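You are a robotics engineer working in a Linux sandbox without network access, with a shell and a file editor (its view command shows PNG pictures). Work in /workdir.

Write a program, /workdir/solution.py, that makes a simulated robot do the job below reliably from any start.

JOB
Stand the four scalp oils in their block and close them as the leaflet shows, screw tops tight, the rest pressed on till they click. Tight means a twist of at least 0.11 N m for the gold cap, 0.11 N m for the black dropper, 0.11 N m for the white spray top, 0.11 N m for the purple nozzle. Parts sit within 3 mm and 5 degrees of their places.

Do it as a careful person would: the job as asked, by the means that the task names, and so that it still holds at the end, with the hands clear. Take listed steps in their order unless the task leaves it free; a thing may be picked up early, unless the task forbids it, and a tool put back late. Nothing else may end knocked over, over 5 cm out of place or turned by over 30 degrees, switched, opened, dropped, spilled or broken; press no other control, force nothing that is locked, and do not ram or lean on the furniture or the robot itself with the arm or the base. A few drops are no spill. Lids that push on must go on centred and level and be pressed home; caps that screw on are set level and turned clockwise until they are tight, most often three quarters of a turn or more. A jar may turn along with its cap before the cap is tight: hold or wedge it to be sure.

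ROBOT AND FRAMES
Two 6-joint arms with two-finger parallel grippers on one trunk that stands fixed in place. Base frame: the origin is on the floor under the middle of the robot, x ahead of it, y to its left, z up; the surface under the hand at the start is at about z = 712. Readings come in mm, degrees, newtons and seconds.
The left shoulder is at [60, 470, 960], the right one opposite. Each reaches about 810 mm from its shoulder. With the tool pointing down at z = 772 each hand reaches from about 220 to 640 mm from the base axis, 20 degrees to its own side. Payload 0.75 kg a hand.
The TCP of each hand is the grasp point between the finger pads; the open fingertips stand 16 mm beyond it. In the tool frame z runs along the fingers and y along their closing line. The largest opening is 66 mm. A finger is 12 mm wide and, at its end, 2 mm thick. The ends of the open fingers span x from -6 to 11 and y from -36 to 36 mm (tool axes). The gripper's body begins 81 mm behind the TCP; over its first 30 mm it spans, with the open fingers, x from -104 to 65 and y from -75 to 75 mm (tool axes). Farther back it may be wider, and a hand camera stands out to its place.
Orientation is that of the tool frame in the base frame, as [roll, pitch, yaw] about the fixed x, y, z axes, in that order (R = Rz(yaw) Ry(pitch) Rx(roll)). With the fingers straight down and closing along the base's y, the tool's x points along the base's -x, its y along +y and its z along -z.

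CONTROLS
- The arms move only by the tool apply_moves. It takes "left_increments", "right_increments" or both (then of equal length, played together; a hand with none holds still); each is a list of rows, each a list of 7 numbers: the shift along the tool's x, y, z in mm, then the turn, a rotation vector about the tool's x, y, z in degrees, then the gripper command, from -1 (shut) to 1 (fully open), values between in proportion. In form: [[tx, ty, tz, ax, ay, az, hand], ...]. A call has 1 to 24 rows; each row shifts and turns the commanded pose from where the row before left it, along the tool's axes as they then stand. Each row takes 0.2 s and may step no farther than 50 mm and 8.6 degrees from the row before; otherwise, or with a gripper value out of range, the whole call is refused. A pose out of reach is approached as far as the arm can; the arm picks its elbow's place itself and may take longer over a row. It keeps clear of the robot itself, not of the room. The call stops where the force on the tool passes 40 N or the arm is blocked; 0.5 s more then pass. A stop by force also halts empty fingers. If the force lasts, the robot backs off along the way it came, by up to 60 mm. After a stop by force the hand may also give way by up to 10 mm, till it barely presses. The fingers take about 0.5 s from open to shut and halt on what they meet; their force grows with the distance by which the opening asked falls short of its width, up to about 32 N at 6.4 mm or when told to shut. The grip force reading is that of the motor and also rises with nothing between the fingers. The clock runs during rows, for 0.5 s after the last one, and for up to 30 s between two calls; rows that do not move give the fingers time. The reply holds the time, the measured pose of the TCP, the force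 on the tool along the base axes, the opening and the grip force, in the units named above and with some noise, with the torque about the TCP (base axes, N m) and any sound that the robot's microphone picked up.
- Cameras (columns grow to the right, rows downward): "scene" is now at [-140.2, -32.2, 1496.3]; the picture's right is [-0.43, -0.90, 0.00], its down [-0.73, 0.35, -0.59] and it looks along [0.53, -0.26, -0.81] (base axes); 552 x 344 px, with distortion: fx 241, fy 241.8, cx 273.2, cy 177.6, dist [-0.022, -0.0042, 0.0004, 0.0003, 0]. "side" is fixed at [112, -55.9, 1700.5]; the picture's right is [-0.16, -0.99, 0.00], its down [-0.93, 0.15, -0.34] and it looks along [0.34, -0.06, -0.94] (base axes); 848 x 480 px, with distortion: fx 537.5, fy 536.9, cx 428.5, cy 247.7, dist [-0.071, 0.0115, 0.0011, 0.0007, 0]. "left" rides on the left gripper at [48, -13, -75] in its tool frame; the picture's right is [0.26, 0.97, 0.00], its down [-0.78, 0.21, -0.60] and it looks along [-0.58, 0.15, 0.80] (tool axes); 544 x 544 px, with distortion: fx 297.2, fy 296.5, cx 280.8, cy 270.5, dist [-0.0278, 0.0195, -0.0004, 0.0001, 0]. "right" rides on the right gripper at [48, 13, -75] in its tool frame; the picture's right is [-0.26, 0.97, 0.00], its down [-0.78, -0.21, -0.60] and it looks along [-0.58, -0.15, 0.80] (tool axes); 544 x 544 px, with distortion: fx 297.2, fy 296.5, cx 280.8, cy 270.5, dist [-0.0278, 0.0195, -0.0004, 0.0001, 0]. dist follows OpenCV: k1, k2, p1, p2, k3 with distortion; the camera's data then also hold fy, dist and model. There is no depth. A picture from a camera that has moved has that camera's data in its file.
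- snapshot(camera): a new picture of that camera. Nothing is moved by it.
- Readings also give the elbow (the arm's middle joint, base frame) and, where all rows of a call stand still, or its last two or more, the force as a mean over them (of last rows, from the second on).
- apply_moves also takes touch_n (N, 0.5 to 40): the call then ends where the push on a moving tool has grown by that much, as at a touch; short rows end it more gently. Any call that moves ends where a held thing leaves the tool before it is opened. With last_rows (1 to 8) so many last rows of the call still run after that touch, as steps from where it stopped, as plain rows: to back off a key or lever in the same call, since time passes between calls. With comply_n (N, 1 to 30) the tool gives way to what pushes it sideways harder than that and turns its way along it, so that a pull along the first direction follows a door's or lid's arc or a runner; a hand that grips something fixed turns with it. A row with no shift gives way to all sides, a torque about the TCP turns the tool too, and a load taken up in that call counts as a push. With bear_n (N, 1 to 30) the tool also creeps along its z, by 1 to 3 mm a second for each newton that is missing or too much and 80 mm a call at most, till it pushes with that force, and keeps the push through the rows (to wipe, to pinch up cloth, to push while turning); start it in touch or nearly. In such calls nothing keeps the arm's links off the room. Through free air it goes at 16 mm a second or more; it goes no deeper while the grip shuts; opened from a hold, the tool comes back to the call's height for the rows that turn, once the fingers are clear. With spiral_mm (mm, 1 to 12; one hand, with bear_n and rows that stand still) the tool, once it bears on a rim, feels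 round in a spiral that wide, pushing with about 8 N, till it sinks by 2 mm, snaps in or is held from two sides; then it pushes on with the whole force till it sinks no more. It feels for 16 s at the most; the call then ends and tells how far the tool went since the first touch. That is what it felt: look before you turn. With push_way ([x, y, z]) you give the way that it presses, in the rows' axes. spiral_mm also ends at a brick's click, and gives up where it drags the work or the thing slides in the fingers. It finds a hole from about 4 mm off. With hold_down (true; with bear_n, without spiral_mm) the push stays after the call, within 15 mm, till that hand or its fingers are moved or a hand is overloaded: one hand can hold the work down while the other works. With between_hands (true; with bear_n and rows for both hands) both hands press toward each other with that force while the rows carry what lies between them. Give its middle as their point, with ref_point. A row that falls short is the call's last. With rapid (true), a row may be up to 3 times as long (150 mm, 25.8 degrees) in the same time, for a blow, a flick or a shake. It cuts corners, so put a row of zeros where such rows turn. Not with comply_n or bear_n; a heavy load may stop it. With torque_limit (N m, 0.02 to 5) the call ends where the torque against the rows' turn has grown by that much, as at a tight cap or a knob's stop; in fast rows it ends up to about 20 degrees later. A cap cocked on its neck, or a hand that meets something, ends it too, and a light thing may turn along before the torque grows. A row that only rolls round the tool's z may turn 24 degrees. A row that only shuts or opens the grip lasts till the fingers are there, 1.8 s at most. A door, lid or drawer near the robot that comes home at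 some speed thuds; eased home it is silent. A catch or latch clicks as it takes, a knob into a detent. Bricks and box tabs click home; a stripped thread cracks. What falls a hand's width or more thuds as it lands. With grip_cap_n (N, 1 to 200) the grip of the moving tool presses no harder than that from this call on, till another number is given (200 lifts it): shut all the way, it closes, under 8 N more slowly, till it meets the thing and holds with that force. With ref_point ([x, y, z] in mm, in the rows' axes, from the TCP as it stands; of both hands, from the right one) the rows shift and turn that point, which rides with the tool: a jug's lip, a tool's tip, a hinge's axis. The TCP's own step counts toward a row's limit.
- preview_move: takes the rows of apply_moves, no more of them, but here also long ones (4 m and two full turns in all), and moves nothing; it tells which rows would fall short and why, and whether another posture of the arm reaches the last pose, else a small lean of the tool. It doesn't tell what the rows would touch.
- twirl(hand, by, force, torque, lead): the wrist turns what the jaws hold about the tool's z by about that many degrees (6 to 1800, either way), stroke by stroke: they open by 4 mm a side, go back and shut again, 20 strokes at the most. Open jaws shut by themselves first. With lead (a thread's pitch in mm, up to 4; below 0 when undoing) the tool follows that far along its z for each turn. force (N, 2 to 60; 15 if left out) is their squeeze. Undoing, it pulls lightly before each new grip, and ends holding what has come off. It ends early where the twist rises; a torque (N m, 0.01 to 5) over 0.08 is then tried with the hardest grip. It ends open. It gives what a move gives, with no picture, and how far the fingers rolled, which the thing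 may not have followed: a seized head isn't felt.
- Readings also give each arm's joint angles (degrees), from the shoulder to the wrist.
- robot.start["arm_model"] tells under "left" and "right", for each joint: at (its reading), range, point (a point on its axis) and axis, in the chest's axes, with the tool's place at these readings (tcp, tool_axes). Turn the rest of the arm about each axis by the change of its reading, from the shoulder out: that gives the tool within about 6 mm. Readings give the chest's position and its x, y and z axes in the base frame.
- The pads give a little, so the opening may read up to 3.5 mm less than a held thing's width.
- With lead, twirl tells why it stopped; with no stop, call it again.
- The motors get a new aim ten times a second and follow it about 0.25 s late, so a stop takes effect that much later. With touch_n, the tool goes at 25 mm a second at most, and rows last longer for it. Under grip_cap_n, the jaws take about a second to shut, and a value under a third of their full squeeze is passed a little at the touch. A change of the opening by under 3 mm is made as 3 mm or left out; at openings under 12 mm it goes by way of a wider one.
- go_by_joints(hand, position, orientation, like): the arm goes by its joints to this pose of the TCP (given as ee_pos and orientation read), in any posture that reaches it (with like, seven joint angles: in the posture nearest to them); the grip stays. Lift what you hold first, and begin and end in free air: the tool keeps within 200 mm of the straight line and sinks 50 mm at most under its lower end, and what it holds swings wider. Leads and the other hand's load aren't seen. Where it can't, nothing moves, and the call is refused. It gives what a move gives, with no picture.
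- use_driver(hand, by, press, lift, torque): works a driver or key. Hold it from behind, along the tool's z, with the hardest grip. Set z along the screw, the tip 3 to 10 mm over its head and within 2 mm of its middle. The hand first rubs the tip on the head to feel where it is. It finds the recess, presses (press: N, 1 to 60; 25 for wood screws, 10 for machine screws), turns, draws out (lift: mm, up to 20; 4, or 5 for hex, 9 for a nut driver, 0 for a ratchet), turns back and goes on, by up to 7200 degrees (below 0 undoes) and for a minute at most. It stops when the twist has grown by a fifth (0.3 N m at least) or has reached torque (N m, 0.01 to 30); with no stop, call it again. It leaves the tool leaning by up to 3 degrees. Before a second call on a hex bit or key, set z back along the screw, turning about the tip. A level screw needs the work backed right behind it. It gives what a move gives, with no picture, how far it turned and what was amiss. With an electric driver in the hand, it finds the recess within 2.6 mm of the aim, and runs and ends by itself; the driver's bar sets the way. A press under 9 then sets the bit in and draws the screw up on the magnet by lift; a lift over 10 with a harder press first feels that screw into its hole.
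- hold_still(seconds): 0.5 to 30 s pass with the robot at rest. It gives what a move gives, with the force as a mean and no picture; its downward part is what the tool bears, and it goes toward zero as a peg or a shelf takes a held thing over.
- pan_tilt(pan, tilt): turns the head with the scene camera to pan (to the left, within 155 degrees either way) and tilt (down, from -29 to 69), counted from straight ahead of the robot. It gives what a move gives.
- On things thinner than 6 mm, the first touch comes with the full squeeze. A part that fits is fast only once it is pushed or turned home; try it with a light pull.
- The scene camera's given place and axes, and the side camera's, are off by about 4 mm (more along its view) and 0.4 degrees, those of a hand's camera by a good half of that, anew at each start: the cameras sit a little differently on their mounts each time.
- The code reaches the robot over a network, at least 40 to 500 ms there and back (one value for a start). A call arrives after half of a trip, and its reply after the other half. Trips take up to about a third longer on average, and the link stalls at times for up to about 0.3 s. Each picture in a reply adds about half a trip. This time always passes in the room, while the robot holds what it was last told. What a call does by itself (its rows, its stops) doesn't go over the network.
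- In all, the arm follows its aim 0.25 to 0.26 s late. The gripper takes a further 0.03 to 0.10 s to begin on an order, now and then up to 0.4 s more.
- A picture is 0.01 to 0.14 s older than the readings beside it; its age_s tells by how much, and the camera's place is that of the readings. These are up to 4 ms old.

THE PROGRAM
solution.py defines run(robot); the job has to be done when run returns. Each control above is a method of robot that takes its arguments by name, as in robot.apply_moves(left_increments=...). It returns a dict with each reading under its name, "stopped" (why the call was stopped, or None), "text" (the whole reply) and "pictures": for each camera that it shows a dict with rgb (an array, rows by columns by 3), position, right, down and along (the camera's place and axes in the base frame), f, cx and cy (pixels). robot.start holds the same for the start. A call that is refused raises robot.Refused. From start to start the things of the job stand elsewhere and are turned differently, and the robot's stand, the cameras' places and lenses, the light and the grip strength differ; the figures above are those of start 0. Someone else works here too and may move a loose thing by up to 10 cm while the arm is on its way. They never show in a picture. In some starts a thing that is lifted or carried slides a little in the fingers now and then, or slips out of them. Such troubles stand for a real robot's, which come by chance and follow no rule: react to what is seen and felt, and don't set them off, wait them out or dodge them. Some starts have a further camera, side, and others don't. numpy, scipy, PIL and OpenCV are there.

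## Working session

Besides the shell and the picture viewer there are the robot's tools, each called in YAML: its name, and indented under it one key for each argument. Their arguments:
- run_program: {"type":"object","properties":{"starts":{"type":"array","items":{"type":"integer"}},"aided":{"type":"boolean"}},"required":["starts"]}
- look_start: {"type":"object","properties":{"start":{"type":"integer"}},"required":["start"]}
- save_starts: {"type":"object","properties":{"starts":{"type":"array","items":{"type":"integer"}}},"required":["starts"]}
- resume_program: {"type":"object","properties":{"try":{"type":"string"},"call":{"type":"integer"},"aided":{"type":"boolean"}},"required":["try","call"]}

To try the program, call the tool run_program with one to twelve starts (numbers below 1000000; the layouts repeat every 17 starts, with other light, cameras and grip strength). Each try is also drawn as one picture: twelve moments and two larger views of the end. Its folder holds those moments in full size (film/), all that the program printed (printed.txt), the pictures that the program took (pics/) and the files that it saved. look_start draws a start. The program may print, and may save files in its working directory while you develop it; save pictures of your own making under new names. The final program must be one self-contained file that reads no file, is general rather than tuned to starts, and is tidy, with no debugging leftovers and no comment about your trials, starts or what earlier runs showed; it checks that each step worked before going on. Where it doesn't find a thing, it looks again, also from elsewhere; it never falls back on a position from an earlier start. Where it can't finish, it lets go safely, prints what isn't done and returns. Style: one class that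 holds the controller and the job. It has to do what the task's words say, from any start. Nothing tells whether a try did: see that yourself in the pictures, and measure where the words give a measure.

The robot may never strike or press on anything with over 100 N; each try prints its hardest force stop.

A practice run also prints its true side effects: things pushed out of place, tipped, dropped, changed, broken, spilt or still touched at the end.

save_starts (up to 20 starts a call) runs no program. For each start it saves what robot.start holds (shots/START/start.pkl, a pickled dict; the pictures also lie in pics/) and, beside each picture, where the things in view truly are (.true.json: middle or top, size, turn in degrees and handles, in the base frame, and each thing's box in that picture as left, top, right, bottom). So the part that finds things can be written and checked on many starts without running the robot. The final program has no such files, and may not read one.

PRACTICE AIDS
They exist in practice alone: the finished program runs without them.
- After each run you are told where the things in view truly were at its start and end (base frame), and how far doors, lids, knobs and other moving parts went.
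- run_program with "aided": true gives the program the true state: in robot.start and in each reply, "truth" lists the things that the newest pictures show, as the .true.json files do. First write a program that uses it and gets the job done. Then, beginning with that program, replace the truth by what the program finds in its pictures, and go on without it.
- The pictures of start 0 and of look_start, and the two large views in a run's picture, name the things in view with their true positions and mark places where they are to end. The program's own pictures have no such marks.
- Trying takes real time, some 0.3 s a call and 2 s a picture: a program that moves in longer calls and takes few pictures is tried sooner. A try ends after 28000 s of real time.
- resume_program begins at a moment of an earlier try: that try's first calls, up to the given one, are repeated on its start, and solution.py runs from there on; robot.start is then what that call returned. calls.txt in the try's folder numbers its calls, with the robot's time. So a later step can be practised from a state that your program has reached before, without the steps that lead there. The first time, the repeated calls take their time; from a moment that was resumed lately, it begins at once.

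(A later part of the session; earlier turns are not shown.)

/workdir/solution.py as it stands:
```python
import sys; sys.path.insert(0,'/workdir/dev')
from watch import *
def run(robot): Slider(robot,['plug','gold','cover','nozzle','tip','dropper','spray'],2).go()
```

```bash
cd /workdir; ls; ls src; wc -l src/*.py; md5sum solution.py tmp/final_d.py dev/sol.py; ls tries 2>/dev/null | tail -20
```

```text
dev
pics
runs
shots
solution.py
src
start0
tmp
a_geometry.py
b_gripper.py
c_block.py
d_parts.py
e_finding.py
m_robot.py
n_plan.py
o_act.py
p_close.py
   182 src/a_geometry.py
    71 src/b_gripper.py
   201 src/c_block.py
   194 src/d_parts.py
   338 src/e_finding.py
   234 src/m_robot.py
   353 src/n_plan.py
   257 src/o_act.py
   230 src/p_close.py
  2060 total
98f3dfd00f8fc5b83c76070bd9bc462f  solution.py
5310923f6044cbb7d2c5552909aa8075  tmp/final_d.py
d3705485578a75a13fe473ecb6ba6983  dev/sol.py
```

```bash
cd /workdir; python3 dev/build.py; cp dev/sol.py solution.py; cat src/m_robot.py src/n_plan.py
```

```text
# ---------------------------------------------------------------- the robot and its job

class Failed(Exception):
    """A step did not work."""


class GivenUp(Exception):
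    """The job cannot be finished."""


class OilSet:
    """Drives the two arms and assembles the set."""

    def __init__(self, robot):
        self.robot = robot
        self.reply = robot.start
        self.arms = {hand: Record(error=np.zeros(18), aim=None, way=np.zeros(6), goal=read_joints(self.reply, hand),
                                  gap=OPEN, views=[], fingers=[], table=None, load=None)
                     for hand in HANDS}
        self.block = None
        self.parts = make_parts()
        self.stand = make_stand()
        self.clutter = np.zeros((0, 3))
        self.bare = None
        self.clicked = False
        self.surveys = 0
        self.mishaps = []
        self.fixtures = {'robot': box(shift(-130, 0, 735), (604, 1500, 200))}
        for hand in HANDS:
            self.fixtures[hand] = box(shift(SHOULDER[hand] - 60 * UP), (190, 190, 220), 95)
        self.active = None

    # ------------------------------------------------------------ moving

    def joints(self, hand):
        return read_joints(self.reply, hand)

    def tool(self, hand):
        """Where the tool really is."""
        return tool_at(hand, self.joints(hand), self.arms[hand].error)

    def solve_joints(self, hand, poses):
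        return joints_for(hand, poses, self.arms[hand].error)

    @staticmethod
    def lag(q, way, push=(0, 0, 0)):
        """How far the aim must lead the joints: for gravity, the tool's push (N) and friction."""
        load = gravity_torques(q) - jacobian(q)[:3].T @ push / 1000
        return JOINT_FRICTION * way + JOINT_GIVE * (GEAR_LOSS * np.abs(load) * way - load)

    def play(self, hand, goals, gap=None, rest=1, push=0.0, **options):
        """Takes the joints through the goals, one row each, pushing down; gives why it was stopped, if it was."""
        arm = self.arms[hand]
        arm.gap = arm.gap if gap is None else float(np.clip(gap, 0, OPEN))
        if arm.aim is None and len(goals):
            self.take_aim(hand)
        steps, push = [], UP * ((arm.load.part.weight if arm.load else 0) - push)
        for goal in goals:
            arm.way = np.clip(arm.way + (goal - arm.goal) / (0.03 * DEG), -1, 1)
            arm.goal = goal
            aim = tool_at(hand, goal + self.lag(goal, arm.way, push))
            step = step_of(inverse(arm.aim) @ aim)
            count = int(max(norm(step[:3]) / 49, norm(step[3:]) / (8.5 * DEG))) + 1
            for pose in between(arm.aim, aim, count):
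                steps.append(step_of(inverse(arm.aim) @ pose))
                arm.aim = pose
        rows = [[*map(float, step / [1, 1, 1, DEG, DEG, DEG]), arm.gap / OPEN * 2 - 1]
                for step in steps + [np.zeros(6)] * rest]
        for first in range(0, len(rows), 24):
            self.reply = self.robot.apply_moves(**{hand + '_increments': rows[first:first + 24]}, **options)
            self.clicked |= any(word in line for line in self.reply['text'].splitlines() if line.startswith('heard')
                                for word in ('snap', 'click'))
            stopped = self.reply['stopped']
            if stopped:
                arm.aim, arm.goal = None, self.joints(hand)
            if arm.load and (self.reply[hand + '_finger_gap'] < arm.load.least_gap or 'left the tool' in (stopped or '')):
                self.lose(hand)
            if stopped:
                return stopped
        return None

    def move(self, hand, goals, **options):
        stopped = self.play(hand, goals, **options)
        if stopped:
            raise self.mishap(hand, f'the {hand} arm was {stopped}')

    def mishap(self, hand, text):
        """A failure that later plans avoid by putting the tool elsewhere."""
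        self.mishaps.append(self.tool(hand))
        self.arms[hand].aim = None
        return Failed(text)

    def lose(self, hand):
        arm = self.arms[hand]
        part, part.pose, part.state, arm.load = arm.load.part, None, None, None
        part.last = np.r_[self.tool(hand)[:2, 3], TABLE]
        raise Failed(f'the {part.name} left the fingers')

    def take_aim(self, hand):
        """Sets the commanded pose anew; it is unknown at the start and after the robot has acted by itself."""
        arm = self.arms[hand]
        arm.goal, arm.way = self.joints(hand), np.zeros(6)
        arm.aim = tool_at(hand, arm.goal + self.lag(arm.goal, arm.way))
        self.reply = self.robot.go_by_joints(
            hand=hand, position=arm.aim[:3, 3].tolist(), like=list(self.reply[hand + '_joint angles']),
            orientation=Rotation.from_matrix(arm.aim[:3, :3]).as_euler('xyz', degrees=True).tolist())

    def shortfall(self, hand):
        """The step from the tool's goal to where it is."""
        return step_of(inverse(tool_at(hand, self.arms[hand].goal)) @ tool_at(hand, self.joints(hand)))

    def trim(self, hand, share):
        """Puts a share of the tool's distance from its goal down to a wrong notion of the commanded pose."""
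        arm, step = self.arms[hand], self.shortfall(hand)
        if norm(step[:3]) > 12:
            raise self.mishap(hand, f'something holds up the {hand} arm')
        arm.aim = arm.aim @ pose_of(step * share)

    def joint_path(self, hand, start, end, pace=42.0):
        """Joint goals from start (left out) to end, each within a row's step of the one before."""
        shares = np.linspace(0, 1, 41)
        poses = tool_at(hand, start + (end - start) * shares[:, None])
        turns = Rotation.from_matrix((inverse(poses[:-1]) @ poses[1:])[:, :3, :3]).magnitude()
        cost = np.cumsum(np.r_[0, np.maximum(norm(np.diff(poses[:, :3, 3], axis=0)) / pace, turns / (8 * DEG)) + 1e-6])
        marks = np.linspace(0, cost[-1], int(cost[-1]) + 2)[1:]
        return start + (end - start) * np.interp(marks, cost, shares)[:, None]

    def line_path(self, hand, end, pace=15.0):
        """Joint goals that take the tool straight to the pose."""
        arm = self.arms[hand]
        start = tool_at(hand, arm.goal, arm.error)
        step = step_of(inverse(start) @ end)
        count = int(max(norm(step[:3]) / pace, norm(step[3:]) / (min(pace, 16) * DEG / 2))) + 1
        return self.solve_joints(hand, between(start, end, count))

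    # ------------------------------------------------------------ looking

    def snapshot(self, hand):
        raw = self.robot.snapshot(camera=hand)['pictures'][hand]
        return make_picture(raw, self.reply, hand, self.arms[hand].error)

    def fit_fingers(self, picture):
        """Matches the fingertips in the picture, which tells how the camera sits on the gripper."""
        arm, model = self.arms[picture.hand], finger_edges(picture.gap)
        seat = arm.error[12:]
        for reach in (22, 12, 6, 3):
            edges = find_edges(picture, pose_of(seat) @ CAMERA_MOUNT[picture.hand], model, reach, np.ones_like(picture.clear))
            seat = solve(lambda x: misses(picture, pose_of(x) @ CAMERA_MOUNT[picture.hand], edges), seat,
                         ERROR_SPREAD[12:], ERROR_SPREAD[12:], reach / 4)
        arm.fingers.append((picture, edges))
        arm.error[12:] = seat

    def calibrate(self):
        """Fits both arms' errors and the block's place to all matched edges."""
        def unpack(x):
            return {'left': x[:18], 'right': x[18:36]}, shift(x[36], x[37], self.block[2, 3]) @ turn('z', x[38])

        def residuals(x):
            errors, block = unpack(x)
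            parts = []
            for hand, arm in self.arms.items():
                parts += [misses(p, inverse(block) @ true_camera(p, errors[hand]), e) for p, e in arm.views]
                parts += [misses(p, pose_of(errors[hand][12:]) @ CAMERA_MOUNT[hand], e) for p, e in arm.fingers]
            return np.concatenate(parts)

        x = np.r_[self.arms['left'].error, self.arms['right'].error,
                  self.block[:2, 3], np.arctan2(self.block[1, 0], self.block[0, 0])]
        spread = np.r_[ERROR_SPREAD, ERROR_SPREAD, np.inf, np.inf, np.inf]
        for softness, rounds in ((20, 2), (3, 1), (0.5, 3)):
            x = solve(residuals, x, np.minimum(spread, np.r_[[9] * 38, DEG]), spread / 4, softness, rounds)
        errors, self.block = unpack(x)
        for hand, arm in self.arms.items():
            arm.error = errors[hand].copy()

    def learn_from_block(self, picture):
        """Adds a view of the block to the calibration."""
        if self.block is None:
            score, guess = match_block(picture, (480, 50), 320, np.arange(0, 360, 3) * DEG)
        else:
            yaw = np.arctan2(self.block[1, 0], self.block[0, 0])
            score, guess = match_block(picture, self.block[:3, 3], 90, yaw + np.arange(-16, 17, 2) * DEG)
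        edges = fit_block(picture, guess) if score > 0.35 else None
        if edges is None:
            return False
        if self.block is None:
            self.block = shift(guess[:3, 3]) @ turn('z', np.arctan2(guess[1, 0], guess[0, 0]))
        self.arms[picture.hand].views.append((picture, edges))
        self.calibrate()
        return True

    def block_views(self, hand, picture, count):
        """Postures as unlike as can be that show the block from a safe height."""
        centre = self.block[:3, 3]
        poses = view_poses(hand, centre, (210, 260, 320), (-15, 0, 15, 30, 45, 60), range(-180, 180, 20), range(-80, 81, 20))
        q = self.solve_joints(hand, poses)
        good = joint_room(q) > 12 * DEG
        poses, q = poses[good], q[good]
        body = apply(poses, gripper_points(OPEN)[::3])
        pixels = project(picture, apply(self.block, BLOCK_EDGES.points[::6]), poses @ CAMERA_MOUNT[hand])
        steep = unit((poses @ CAMERA_MOUNT[hand])[:, :3, 3] - centre)[:, 2]
        q = q[(body[..., 2].min(1) > TABLE + 165) & (body[..., 0].max(1) < centre[0] + 110) & (steep > 0.62)
              & (sample(picture.clear, pixels).mean(1) > 0.85)]
        chosen = [picture.joints]
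        for _ in range(count if len(q) else 0):
            chosen.append(q[norm((q[:, None] - chosen) * [2, 1.5, 1.5, 1, 1, 0.6]).min(1).argmax()])
        route = [chosen.pop(0)]
        while chosen:
            route.append(chosen.pop(int(norm(np.array(chosen) - route[-1]).argmin())))
        return route[1:]

    def find_block(self, hand):
        for x, y in ((470, 50), (470, 200), (470, -100), (350, 50)):
            poses = view_poses(hand, np.array([x, y, TABLE + BLOCK_SIZE[2]]), (380,), (10, 20, 30), (0,))
            q = self.solve_joints(hand, poses)
            self.travel(hand, q[(joint_room(q) > 10 * DEG).argmax()], gap=OPEN)
            picture = self.snapshot(hand)
            self.fit_fingers(picture)
            if self.learn_from_block(picture):
                return picture
        raise Failed('the block was not found')

    def learn_arm(self, hand):
        """Finds the arm's errors from views of the block, and the table's colour in its camera."""
        arm = self.arms[hand]
        for q in self.block_views(hand, self.find_block(hand), 8):
            self.travel(hand, q, rest=2)
            self.learn_from_block(self.snapshot(hand))
        if len(arm.views) < 5:
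            raise Failed('the block was seen too seldom')
        spots = apply(self.block, vector(*grid(np.arange(-220, 150, 10), np.arange(-370, 371, 10)), -BLOCK_SIZE[2]))
        arm.table = np.median(np.concatenate([sample(p.rgb, project(p, spots))[sample(p.clear, project(p, spots)) > 0.99]
                                              for p, _ in arm.views]), 0)

    # ------------------------------------------------------------ planning

    def obstacles(self, *but):
        """Everything known on and around the table, without the given parts."""
        things = [box(shift(500, 0, TABLE - 50), (2000, 3000, 100))] + list(self.fixtures.values())
        if self.block is not None:
            things.append(box(self.block @ shift(0, 0, -BLOCK_SIZE[2] / 2), BLOCK_SIZE))
        for part in (self.stand, *self.parts.values()):
            if part.pose is not None and part.state != 'held' and not any(part is other for other in but):
                things += solids(part, part.pose)
                if part is self.stand:
                    things.append(box(part.pose @ shift(0, 0, 40), (160, 40, 70)))
        return things

    def posture_cost(self, hand, poses, gap, obstacles, rise):
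        """The cost of each tool pose, which must also be reachable that much higher."""
        cost = ramp(np.arccos(np.clip(-poses[:, 2, 2], -1, 1)), 55 * DEG) + ramp(poses[:, 2, 2] - 0.05, 0.07)
        cost[(poses[:, 2, 2] > 0.3) | (poses[:, 2, 3] + (poses[:, 2, :3] @ gripper_points(gap).T).min(1) < TABLE)] = np.inf
        for height, weight in ((0, 1.0), (rise, 0.4)):
            live = np.isfinite(cost)
            cost[live] += weight * strain(self.solve_joints(hand, shift(0, 0, height) @ poses[live]))
        live = np.isfinite(cost)
        cost[live] += crowding(poses[live], gap, obstacles)
        for pose in self.mishaps:
            cost += 4 * np.exp(-ramp(norm((poses - pose)[:, :3, 3]), 60) - ramp(norm((poses - pose)[:, :3, 2]), 0.3))
        return cost

    def grasp_costs(self, part, grasps, places, rise, obstacles, wanted=True):
        """For each place, hand and wanted kind of grasp: the cost of its best copy, and which copy that is."""
        costs = np.full((len(places), len(HANDS), len(grasps), 24), np.inf)
        wanted = np.broadcast_to(wanted, costs.shape[1:3])
        for way, (h, hand) in itertools.product(part.holds, enumerate(HANDS)):
            kinds = [k for k, grasp in enumerate(grasps) if grasp.hold is way and wanted[h, k]]
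            if kinds:
                poses = np.array(places)[:, None, None] @ np.array([grasps[k].poses for k in kinds])
                slant = np.abs(poses[..., 2, 1])
                level = slant < 0.55
                cost = np.where(level, ramp(slant, 0.22), np.inf)
                cost[level] += self.posture_cost(hand, poses[level], way.width + 12, obstacles, rise)
                costs[:, h][:, kinds, :cost.shape[2]] = cost
        return costs.min(-1), costs.argmin(-1)

    def free_spots(self, obstacles, count=10):
        """Open places on the table around the block, spread out."""
        spots = self.bare + 20 * UP
        room = clearance(spots[:, None] + vector(*grid((-30, 30), (-30, 30)), 0), obstacles[1:])
        spots, chosen = spots[room >= min(45, np.percentile(room, 85))], []
        while len(chosen) < min(count, len(spots)):
            apart = norm(spots[:, None] - chosen).min(1) if chosen else -norm(spots - [330, 0, TABLE])
            chosen.append(spots[apart.argmax()])
        return np.array(chosen)

    def plan(self, part, goal, rise, later=None):
        """The first transfer on the cheapest way to the goal, by way of the table if need be.

        With later, the obstacles of a later time, it is the transfer to make now so that the rest can wait."""
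< truncated lines 292-336 >
...lf, hand):
        arm = self.arms[hand]
        points = gripper_points(arm.gap if arm.load is None else arm.load.hold.width)
        return points if arm.load is None else np.r_[points, apply(arm.load.pose, arm.load.part.points)]

    def keep_upright(self, hand, goals):
        """Turns the tool about the wrist so that the bottle in it stays upright."""
        arm = self.arms[hand]
        poses = tool_at(hand, goals, arm.error) @ shift(0, 0, -HAND_LENGTH)
        axes = poses[:, :3, :3] @ arm.load.pose[:3, 2]
        righting = Rotation.from_rotvec(unit(np.cross(axes, UP)) * angle_between(axes, UP)[:, None])
        poses[:, :3, :3] = righting.as_matrix() @ poses[:, :3, :3]
        return self.solve_joints(hand, poses @ shift(0, 0, HAND_LENGTH))

    def raised(self, hand, q, height):
        """The posture with the tool that much higher, drawn in toward the shoulder if that is out of reach."""
        pose = shift(0, 0, height) @ tool_at(hand, q, self.arms[hand].error)
        inward = -np.array([np.cos(q[0]), np.sin(q[0]), 0])
        options = self.solve_joints(hand, shift(inward * np.arange(0, 60, 10)[:, None]) @ pose)
        good = (joint_room(options) > 0) & (np.abs(options - q).max(1) < 70 * DEG)
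        return options[good.argmax()] if good.any() else q - [0, min(height / 400, 0.5), 0, 0, 0, 0]

    def route(self, hand, end):
        """Joint goals to the end posture that pass over everything on the table."""
        arm, points, obstacles = self.arms[hand], self.carried_points(hand), self.obstacles()
        upright = arm.load is not None and arm.load.part.period == 90 and arm.load.upright
        lowest = [apply(tool_at(hand, q, arm.error), points)[:, 2].min() for q in (arm.goal, end)]
        needed = min(25, clearance(apply(tool_at(hand, np.array([arm.goal, end]), arm.error), points), obstacles).min() - 4)
        best = None
        for level, pull in itertools.product((135, 165, 210, 270), (0, 25)):
            ups = [self.raised(hand, q, TABLE + level - low) if low < TABLE + level else q
                   for q, low in zip((arm.goal, end), lowest)]
            middle = (ups[0] + ups[1]) / 2 + np.array([0, -pull, pull, 0, 0, 0]) * DEG
            stations = [arm.goal, ups[0], *([middle] if pull else []), ups[1], end]
            legs = [self.joint_path(hand, a, b) for a, b in zip(stations, stations[1:]) if np.abs(a - b).max() > 1e-6]
            goals = np.concatenate(legs or [[end]])
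            if upright:
                goals[:-1] = self.keep_upright(hand, goals)[:-1]
            fine = np.r_[goals, (goals[1:] + goals[:-1]) / 2]
            room = clearance(apply(tool_at(hand, fine, arm.error), points), obstacles).min()
            smooth = np.abs(np.diff(np.r_[[arm.goal], goals], axis=0)).max() < 45 * DEG
            score = room if smooth and joint_room(goals).min() > -3 * DEG else -np.inf
            if best is None or score > best[0]:
                best = (score, goals)
            if score >= needed:
                break
        if best[0] < min(needed, 6):
            raise Failed('no free way for the arm')
        return best[1]

    def travel(self, hand, end, gap=None, rest=1):
        """Takes the arm to a posture, after the other one has made room."""
        if self.active not in (None, hand):
            self.park(self.active)
        self.active = hand
        self.move(hand, self.route(hand, end), gap=gap, rest=rest)
        if norm(self.shortfall(hand)[:3]) > 10:
            self.take_aim(hand)
            self.move(hand, [end], rest=rest)
        self.trim(hand, 0.7)

    def park(self, hand):
        self.active = None
        self.travel(hand, self.solve_joints(hand, tool_pose(SHOULDER[hand] + [240, 20 * SIDE[hand], 60], 0)), rest=0)
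        self.active = None

    def slide(self, hand, pose, pace=15.0, **options):
        """Moves the tool straight to the pose."""
        self.move(hand, self.line_path(hand, pose, pace), **options)

    def settle(self, hand, pose, point=(0, 0, 12), tolerance=0.9, tries=5):
        """Repeats the aim until the given point of the tool is where the pose puts it."""
        arm, point = self.arms[hand], np.r_[point, 1]
        goal = self.solve_joints(hand, pose)
        for _ in range(tries):
            off = ((self.tool(hand) - pose) @ point)[:3]
            if norm(off * [1, 1, 0.7]) < tolerance:
                break
            self.trim(hand, 0.35)
            arm.goal, arm.way = goal, np.clip((goal - self.joints(hand)) / (0.06 * DEG), -1, 1)
            self.move(hand, [goal], rest=0)

    # ------------------------------------------------------------ finding things

    def look(self, hand):
        """A picture with its colours sorted."""
        picture = self.snapshot(hand)
        picture.shares = colour_shares(picture, self.arms[hand].table)
        return picture

    def looks(self, target, distance, directions, *but):
        """Pictures of the target, as nearly as may be from each direction in turn, by the hand that gets there best."""
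        for toward in directions:
            options = []
            for hand in HANDS:
                poses = view_poses(hand, target, distance * np.array([0.85, 1, 1.25]), range(-45, 76, 15),
                                   range(-180, 180, 30), range(-90, 91, 30))
                q, eyes = self.solve_joints(hand, poses), (poses @ CAMERA_MOUNT[hand])[:, :3, 3]
                cost = (strain(q) + ramp(angle_between(eyes - target, np.array(toward, float)), 10 * DEG)
                        + ramp(norm(eyes - target) - distance, distance / 5) + 0.3 * norm(q - self.arms[hand].goal)
                        + 12 * hidden(eyes, target, self.obstacles(*but)[1:]) + 1.5 * (hand != self.active))
                live = np.isfinite(cost)
                room = clearance(apply(poses[live], gripper_points(OPEN)), self.obstacles())
                cost[live] += np.where(room > 35, 0, np.inf)
                options.append((cost.min(), hand, q[cost.argmin()]))
            cost, hand, q = min(options, key=lambda option: option[0])
            if np.isfinite(cost):
                self.travel(hand, q, gap=OPEN, rest=2)
                yield self.look(hand)

    def survey(self):
        """Looks over the whole workplace, maps what stands on it and gives the pictures."""
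        far, near = ((70, (-0.55, 0, 0.83), 400), (-130, (0.1, 0, 1), 320))
        aside, self.surveys = (0, 70, -70)[self.surveys % 3], self.surveys + 1
        stations = [(y + aside, *way) for y in (230, 20, -190, -400) for way in (far, near)]
        stations.append((-540, -40 + aside, (-0.2, 0.45, 0.87), 400))
        if 'clutter' not in self.fixtures:
            self.fixtures['low'] = box(shift(600, 0, TABLE), (900, 2000, 250))
            self.fixtures['far'] = box(self.block @ shift(650, 0, 0), (1000, 2000, 520))
        pictures, points = [], []
        for y, x, toward, distance in stations:
            for first in self.looks(apply(self.block, np.array([[x, y, -BLOCK_SIZE[2]]]))[0], distance, [toward]):
                stereo, across = [first], unit(first.camera[:3, 0] * [1, 1, 0])
                for way in (across, np.cross(UP, across)):
                    self.slide(first.hand, shift(way * -28 * np.sign(way[0])) @ first.tool, rest=2)
                    stereo.append(self.snapshot(first.hand))
                pictures.append(first)
                points.append(surface_points(stereo))
        self.fixtures.pop('low', None)
        self.fixtures.pop('far', None)
        self.clutter = np.concatenate(points)
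        self.tidy_clutter(self.obstacles())
        spots = apply(self.block, vector(*grid(np.arange(-190, 61, 20), np.arange(-340, 301, 20)), -BLOCK_SIZE[2]))
        likes = [picture.shares['table'] / np.float32(255) for picture in pictures]
        bare = colour_support(pictures, likes, spots[:, None] + vector(*grid((-30, 0, 30), (-30, 0, 30)), 0)).mean(1)
        self.bare = spots[bare > min(0.45, np.median(bare))]
        return pictures

    def tidy_clutter(self, known):
        """Drops the mapped points that belong to known things."""
        self.clutter = self.clutter[clearance(self.clutter[:, None], [o for o in known if o.field is None]) > 15]
        self.fixtures['clutter'] = cloud(self.clutter)

    def sightings(self, part, pictures, *guesses):
        """Where the pictures may show the part, the likeliest first: on the table, in the stand, in its place or askew."""
        obstacles, (x, y) = self.obstacles(part), self.block[:2, 3]
        spots = vector(*np.meshgrid(np.arange(170, x + 340, 4), np.arange(y - 560, y + 440, 4)), 0)
        fits = search(pictures, part, spots, obstacles)
        if part.last is not None and part is not self.stand:
            fits += search_askew(pictures, part, obstacles)
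        places = [(guess.state, guess.pose) for guess in guesses]
        if part.racks and self.stand.pose is not None:
            places += [('racked', pose) for pose in self.stand.pose @ STAND_HOLES]
        if part.seat is not None and (part.seat.on is None or self.parts[part.seat.on].done):
            places.append(('set', self.seat_of(part)))
        for state, pose in places:
            fits.append(fit_part(best_views(pictures, middle_of(part, pose), obstacles, 4), part, pose, SPREAD[state], obstacles))
            fits[-1].state = state
        for fit in fits:
            odds = 0.85 * is_propped(part, fit.pose, obstacles) if fit.state == 'askew' else 1
            fit.score = odds * fit.support * min(fit.sight / 1.2, 1)
        return sorted(fits, key=lambda fit: -fit.score * nearness(part, middle_of(part, fit.pose)))

    def close_looks(self, part, guess):
        """The two best close pictures of a guessed place; sheen or shade may hide the part from some sides."""
        axis = unit(guess.pose[:3, 2] * [1, 1, 0]) if guess.state == 'lying' else np.array([0, 0.7, 0])
        ways, pictures = np.array([axis, -axis, np.cross(UP, axis), np.cross(axis, UP), 0 * axis]) + [-0.15, 0, 1], []
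        for picture in self.looks(middle_of(part, guess.pose), 160 + part.stride * 6, ways, part):
            fit = fit_part([picture], part, guess.pose, SPREAD[guess.state], self.obstacles(part))
            picture.worth = fit.support * min(fit.sight / 0.6, 1) / part.proof
            pictures = sorted([*pictures, picture], key=lambda other: -other.worth)
            if len(pictures) > 1 and pictures[1].worth > 1.15 or len(pictures) > 2 and pictures[0].worth < 0.7:
                break
        return pictures[:2]

    def locate(self, part, pictures):
        """Finds the part in the pictures and makes sure of it with close looks."""
        if part.last is not None:
            pictures = [*pictures, *self.looks(part.last, 280, ((-0.4, 0, 1), (0.2, 0.4, 1), (0.2, -0.4, 1)))]
        guesses = [fit for fit in self.sightings(part, pictures) if fit.score > 0.15]
        for _ in range(4):
            if not guesses:
                break
            guess, middle = guesses[0], middle_of(part, guesses[0].pose)
            guesses = [other for other in guesses if norm(middle_of(part, other.pose) - middle) > 25]
            close = self.close_looks(part, guess)
            if not close:
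                continue
            fit, *rivals = self.sightings(part, close, guess)
            if fit.score < part.proof:
                continue
            if any(rival.state != fit.state and rival.score > fit.score - 0.3 for rival in rivals):
                close += self.looks(middle_of(part, fit.pose), 180, [UP], part)  # standing and lying differ most from above
                fit = self.sightings(part, close, guess)[0]
            self.tidy_clutter(solids(part, guess.pose))
            if norm(middle_of(part, fit.pose) - middle) > 25:
                guesses.insert(0, fit)
                continue
            part.pose, part.state = fit.pose, fit.state
            if part.plain and fit.state != 'set':
                self.tell_ends(part, close)
            self.tidy_clutter(solids(part, part.pose))
            return True
        return False

    def tell_ends(self, part, pictures):
        """Finds out which end of a plain cap is open, with more looks at its ends if need be."""
        obstacles, axis = self.obstacles(part), part.pose[:3, 2]
        ways = [axis * side + UP * rise for rise in (0.6, 1) for side in (1, -1)]
        if abs(axis[2]) > 0.8:
            ways = [(-0.3, 0, 1), (0.3, 0, 1), (0, 0.3, 1)]
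        evidence = sum(upright_evidence(picture, part, part.pose, obstacles) for picture in pictures)
        more = self.looks(middle_of(part), 150, ways, part)
        while abs(evidence) < 0.95 and (picture := next(more, None)):
            pose = fit_part([picture], part, part.pose, SPREAD[part.state], obstacles).pose
            evidence += upright_evidence(picture, part, pose, obstacles)
        if evidence < 0:
            turned = part.pose @ shift(0, 0, part.high) @ turn('x', np.pi)
            part.pose = fit_part(pictures, part, turned, SPREAD[part.state], obstacles).pose

    def find_missing(self):
        """Finds everything whose place is unknown, looking over the workplace up to three times."""
        for _ in range(3):
            missing = [part for part in (self.stand, *self.parts.values()) if part.pose is None and part.state != 'held']
            if missing:
                pictures = self.survey()
                missing = [part for part in missing if not self.locate(part, pictures)]
            if not missing:
                return
        raise GivenUp('not found: ' + ', '.join(part.name for part in missing))

    def forget(self, part):
        """Marks the part's place as unknown; with a racked part, that of the stand and all in it."""
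        rack = [self.stand] + [other for other in self.parts.values() if other.state == 'racked']
        for lost in rack if any(part is other for other in rack) else [part]:
            self.clutter = np.r_[self.clutter, np.repeat(apply(lost.pose, lost.skin), 8, 0)]
            lost.last, lost.pose, lost.state = middle_of(lost), None, None

    def check_place(self, part, picture):
        """Fails if the picture should show the part and doesn't."""
        obstacles = self.obstacles(part)
        fit = fit_part([picture], part, part.pose, SPREAD[part.state], obstacles, reaches=(6, 3))
        colour = colour_support([picture], [likeness(picture, part)], apply(part.pose, part.skin), obstacles).mean()
        if fit.sight > 0.5 and fit.support < 0.15 and colour < 0.3:
            self.forget(part)
            raise Failed(f'the {part.name} is not where it was')

    def check_around(self, picture):
        """Checks the places of the loose things near the hand."""
        for part in (self.stand, *self.parts.values()):
            if part.state in ('standing', 'lying') and norm(middle_of(part) - picture.tool[:3, 3]) < 220:
                self.check_place(part, picture)
```

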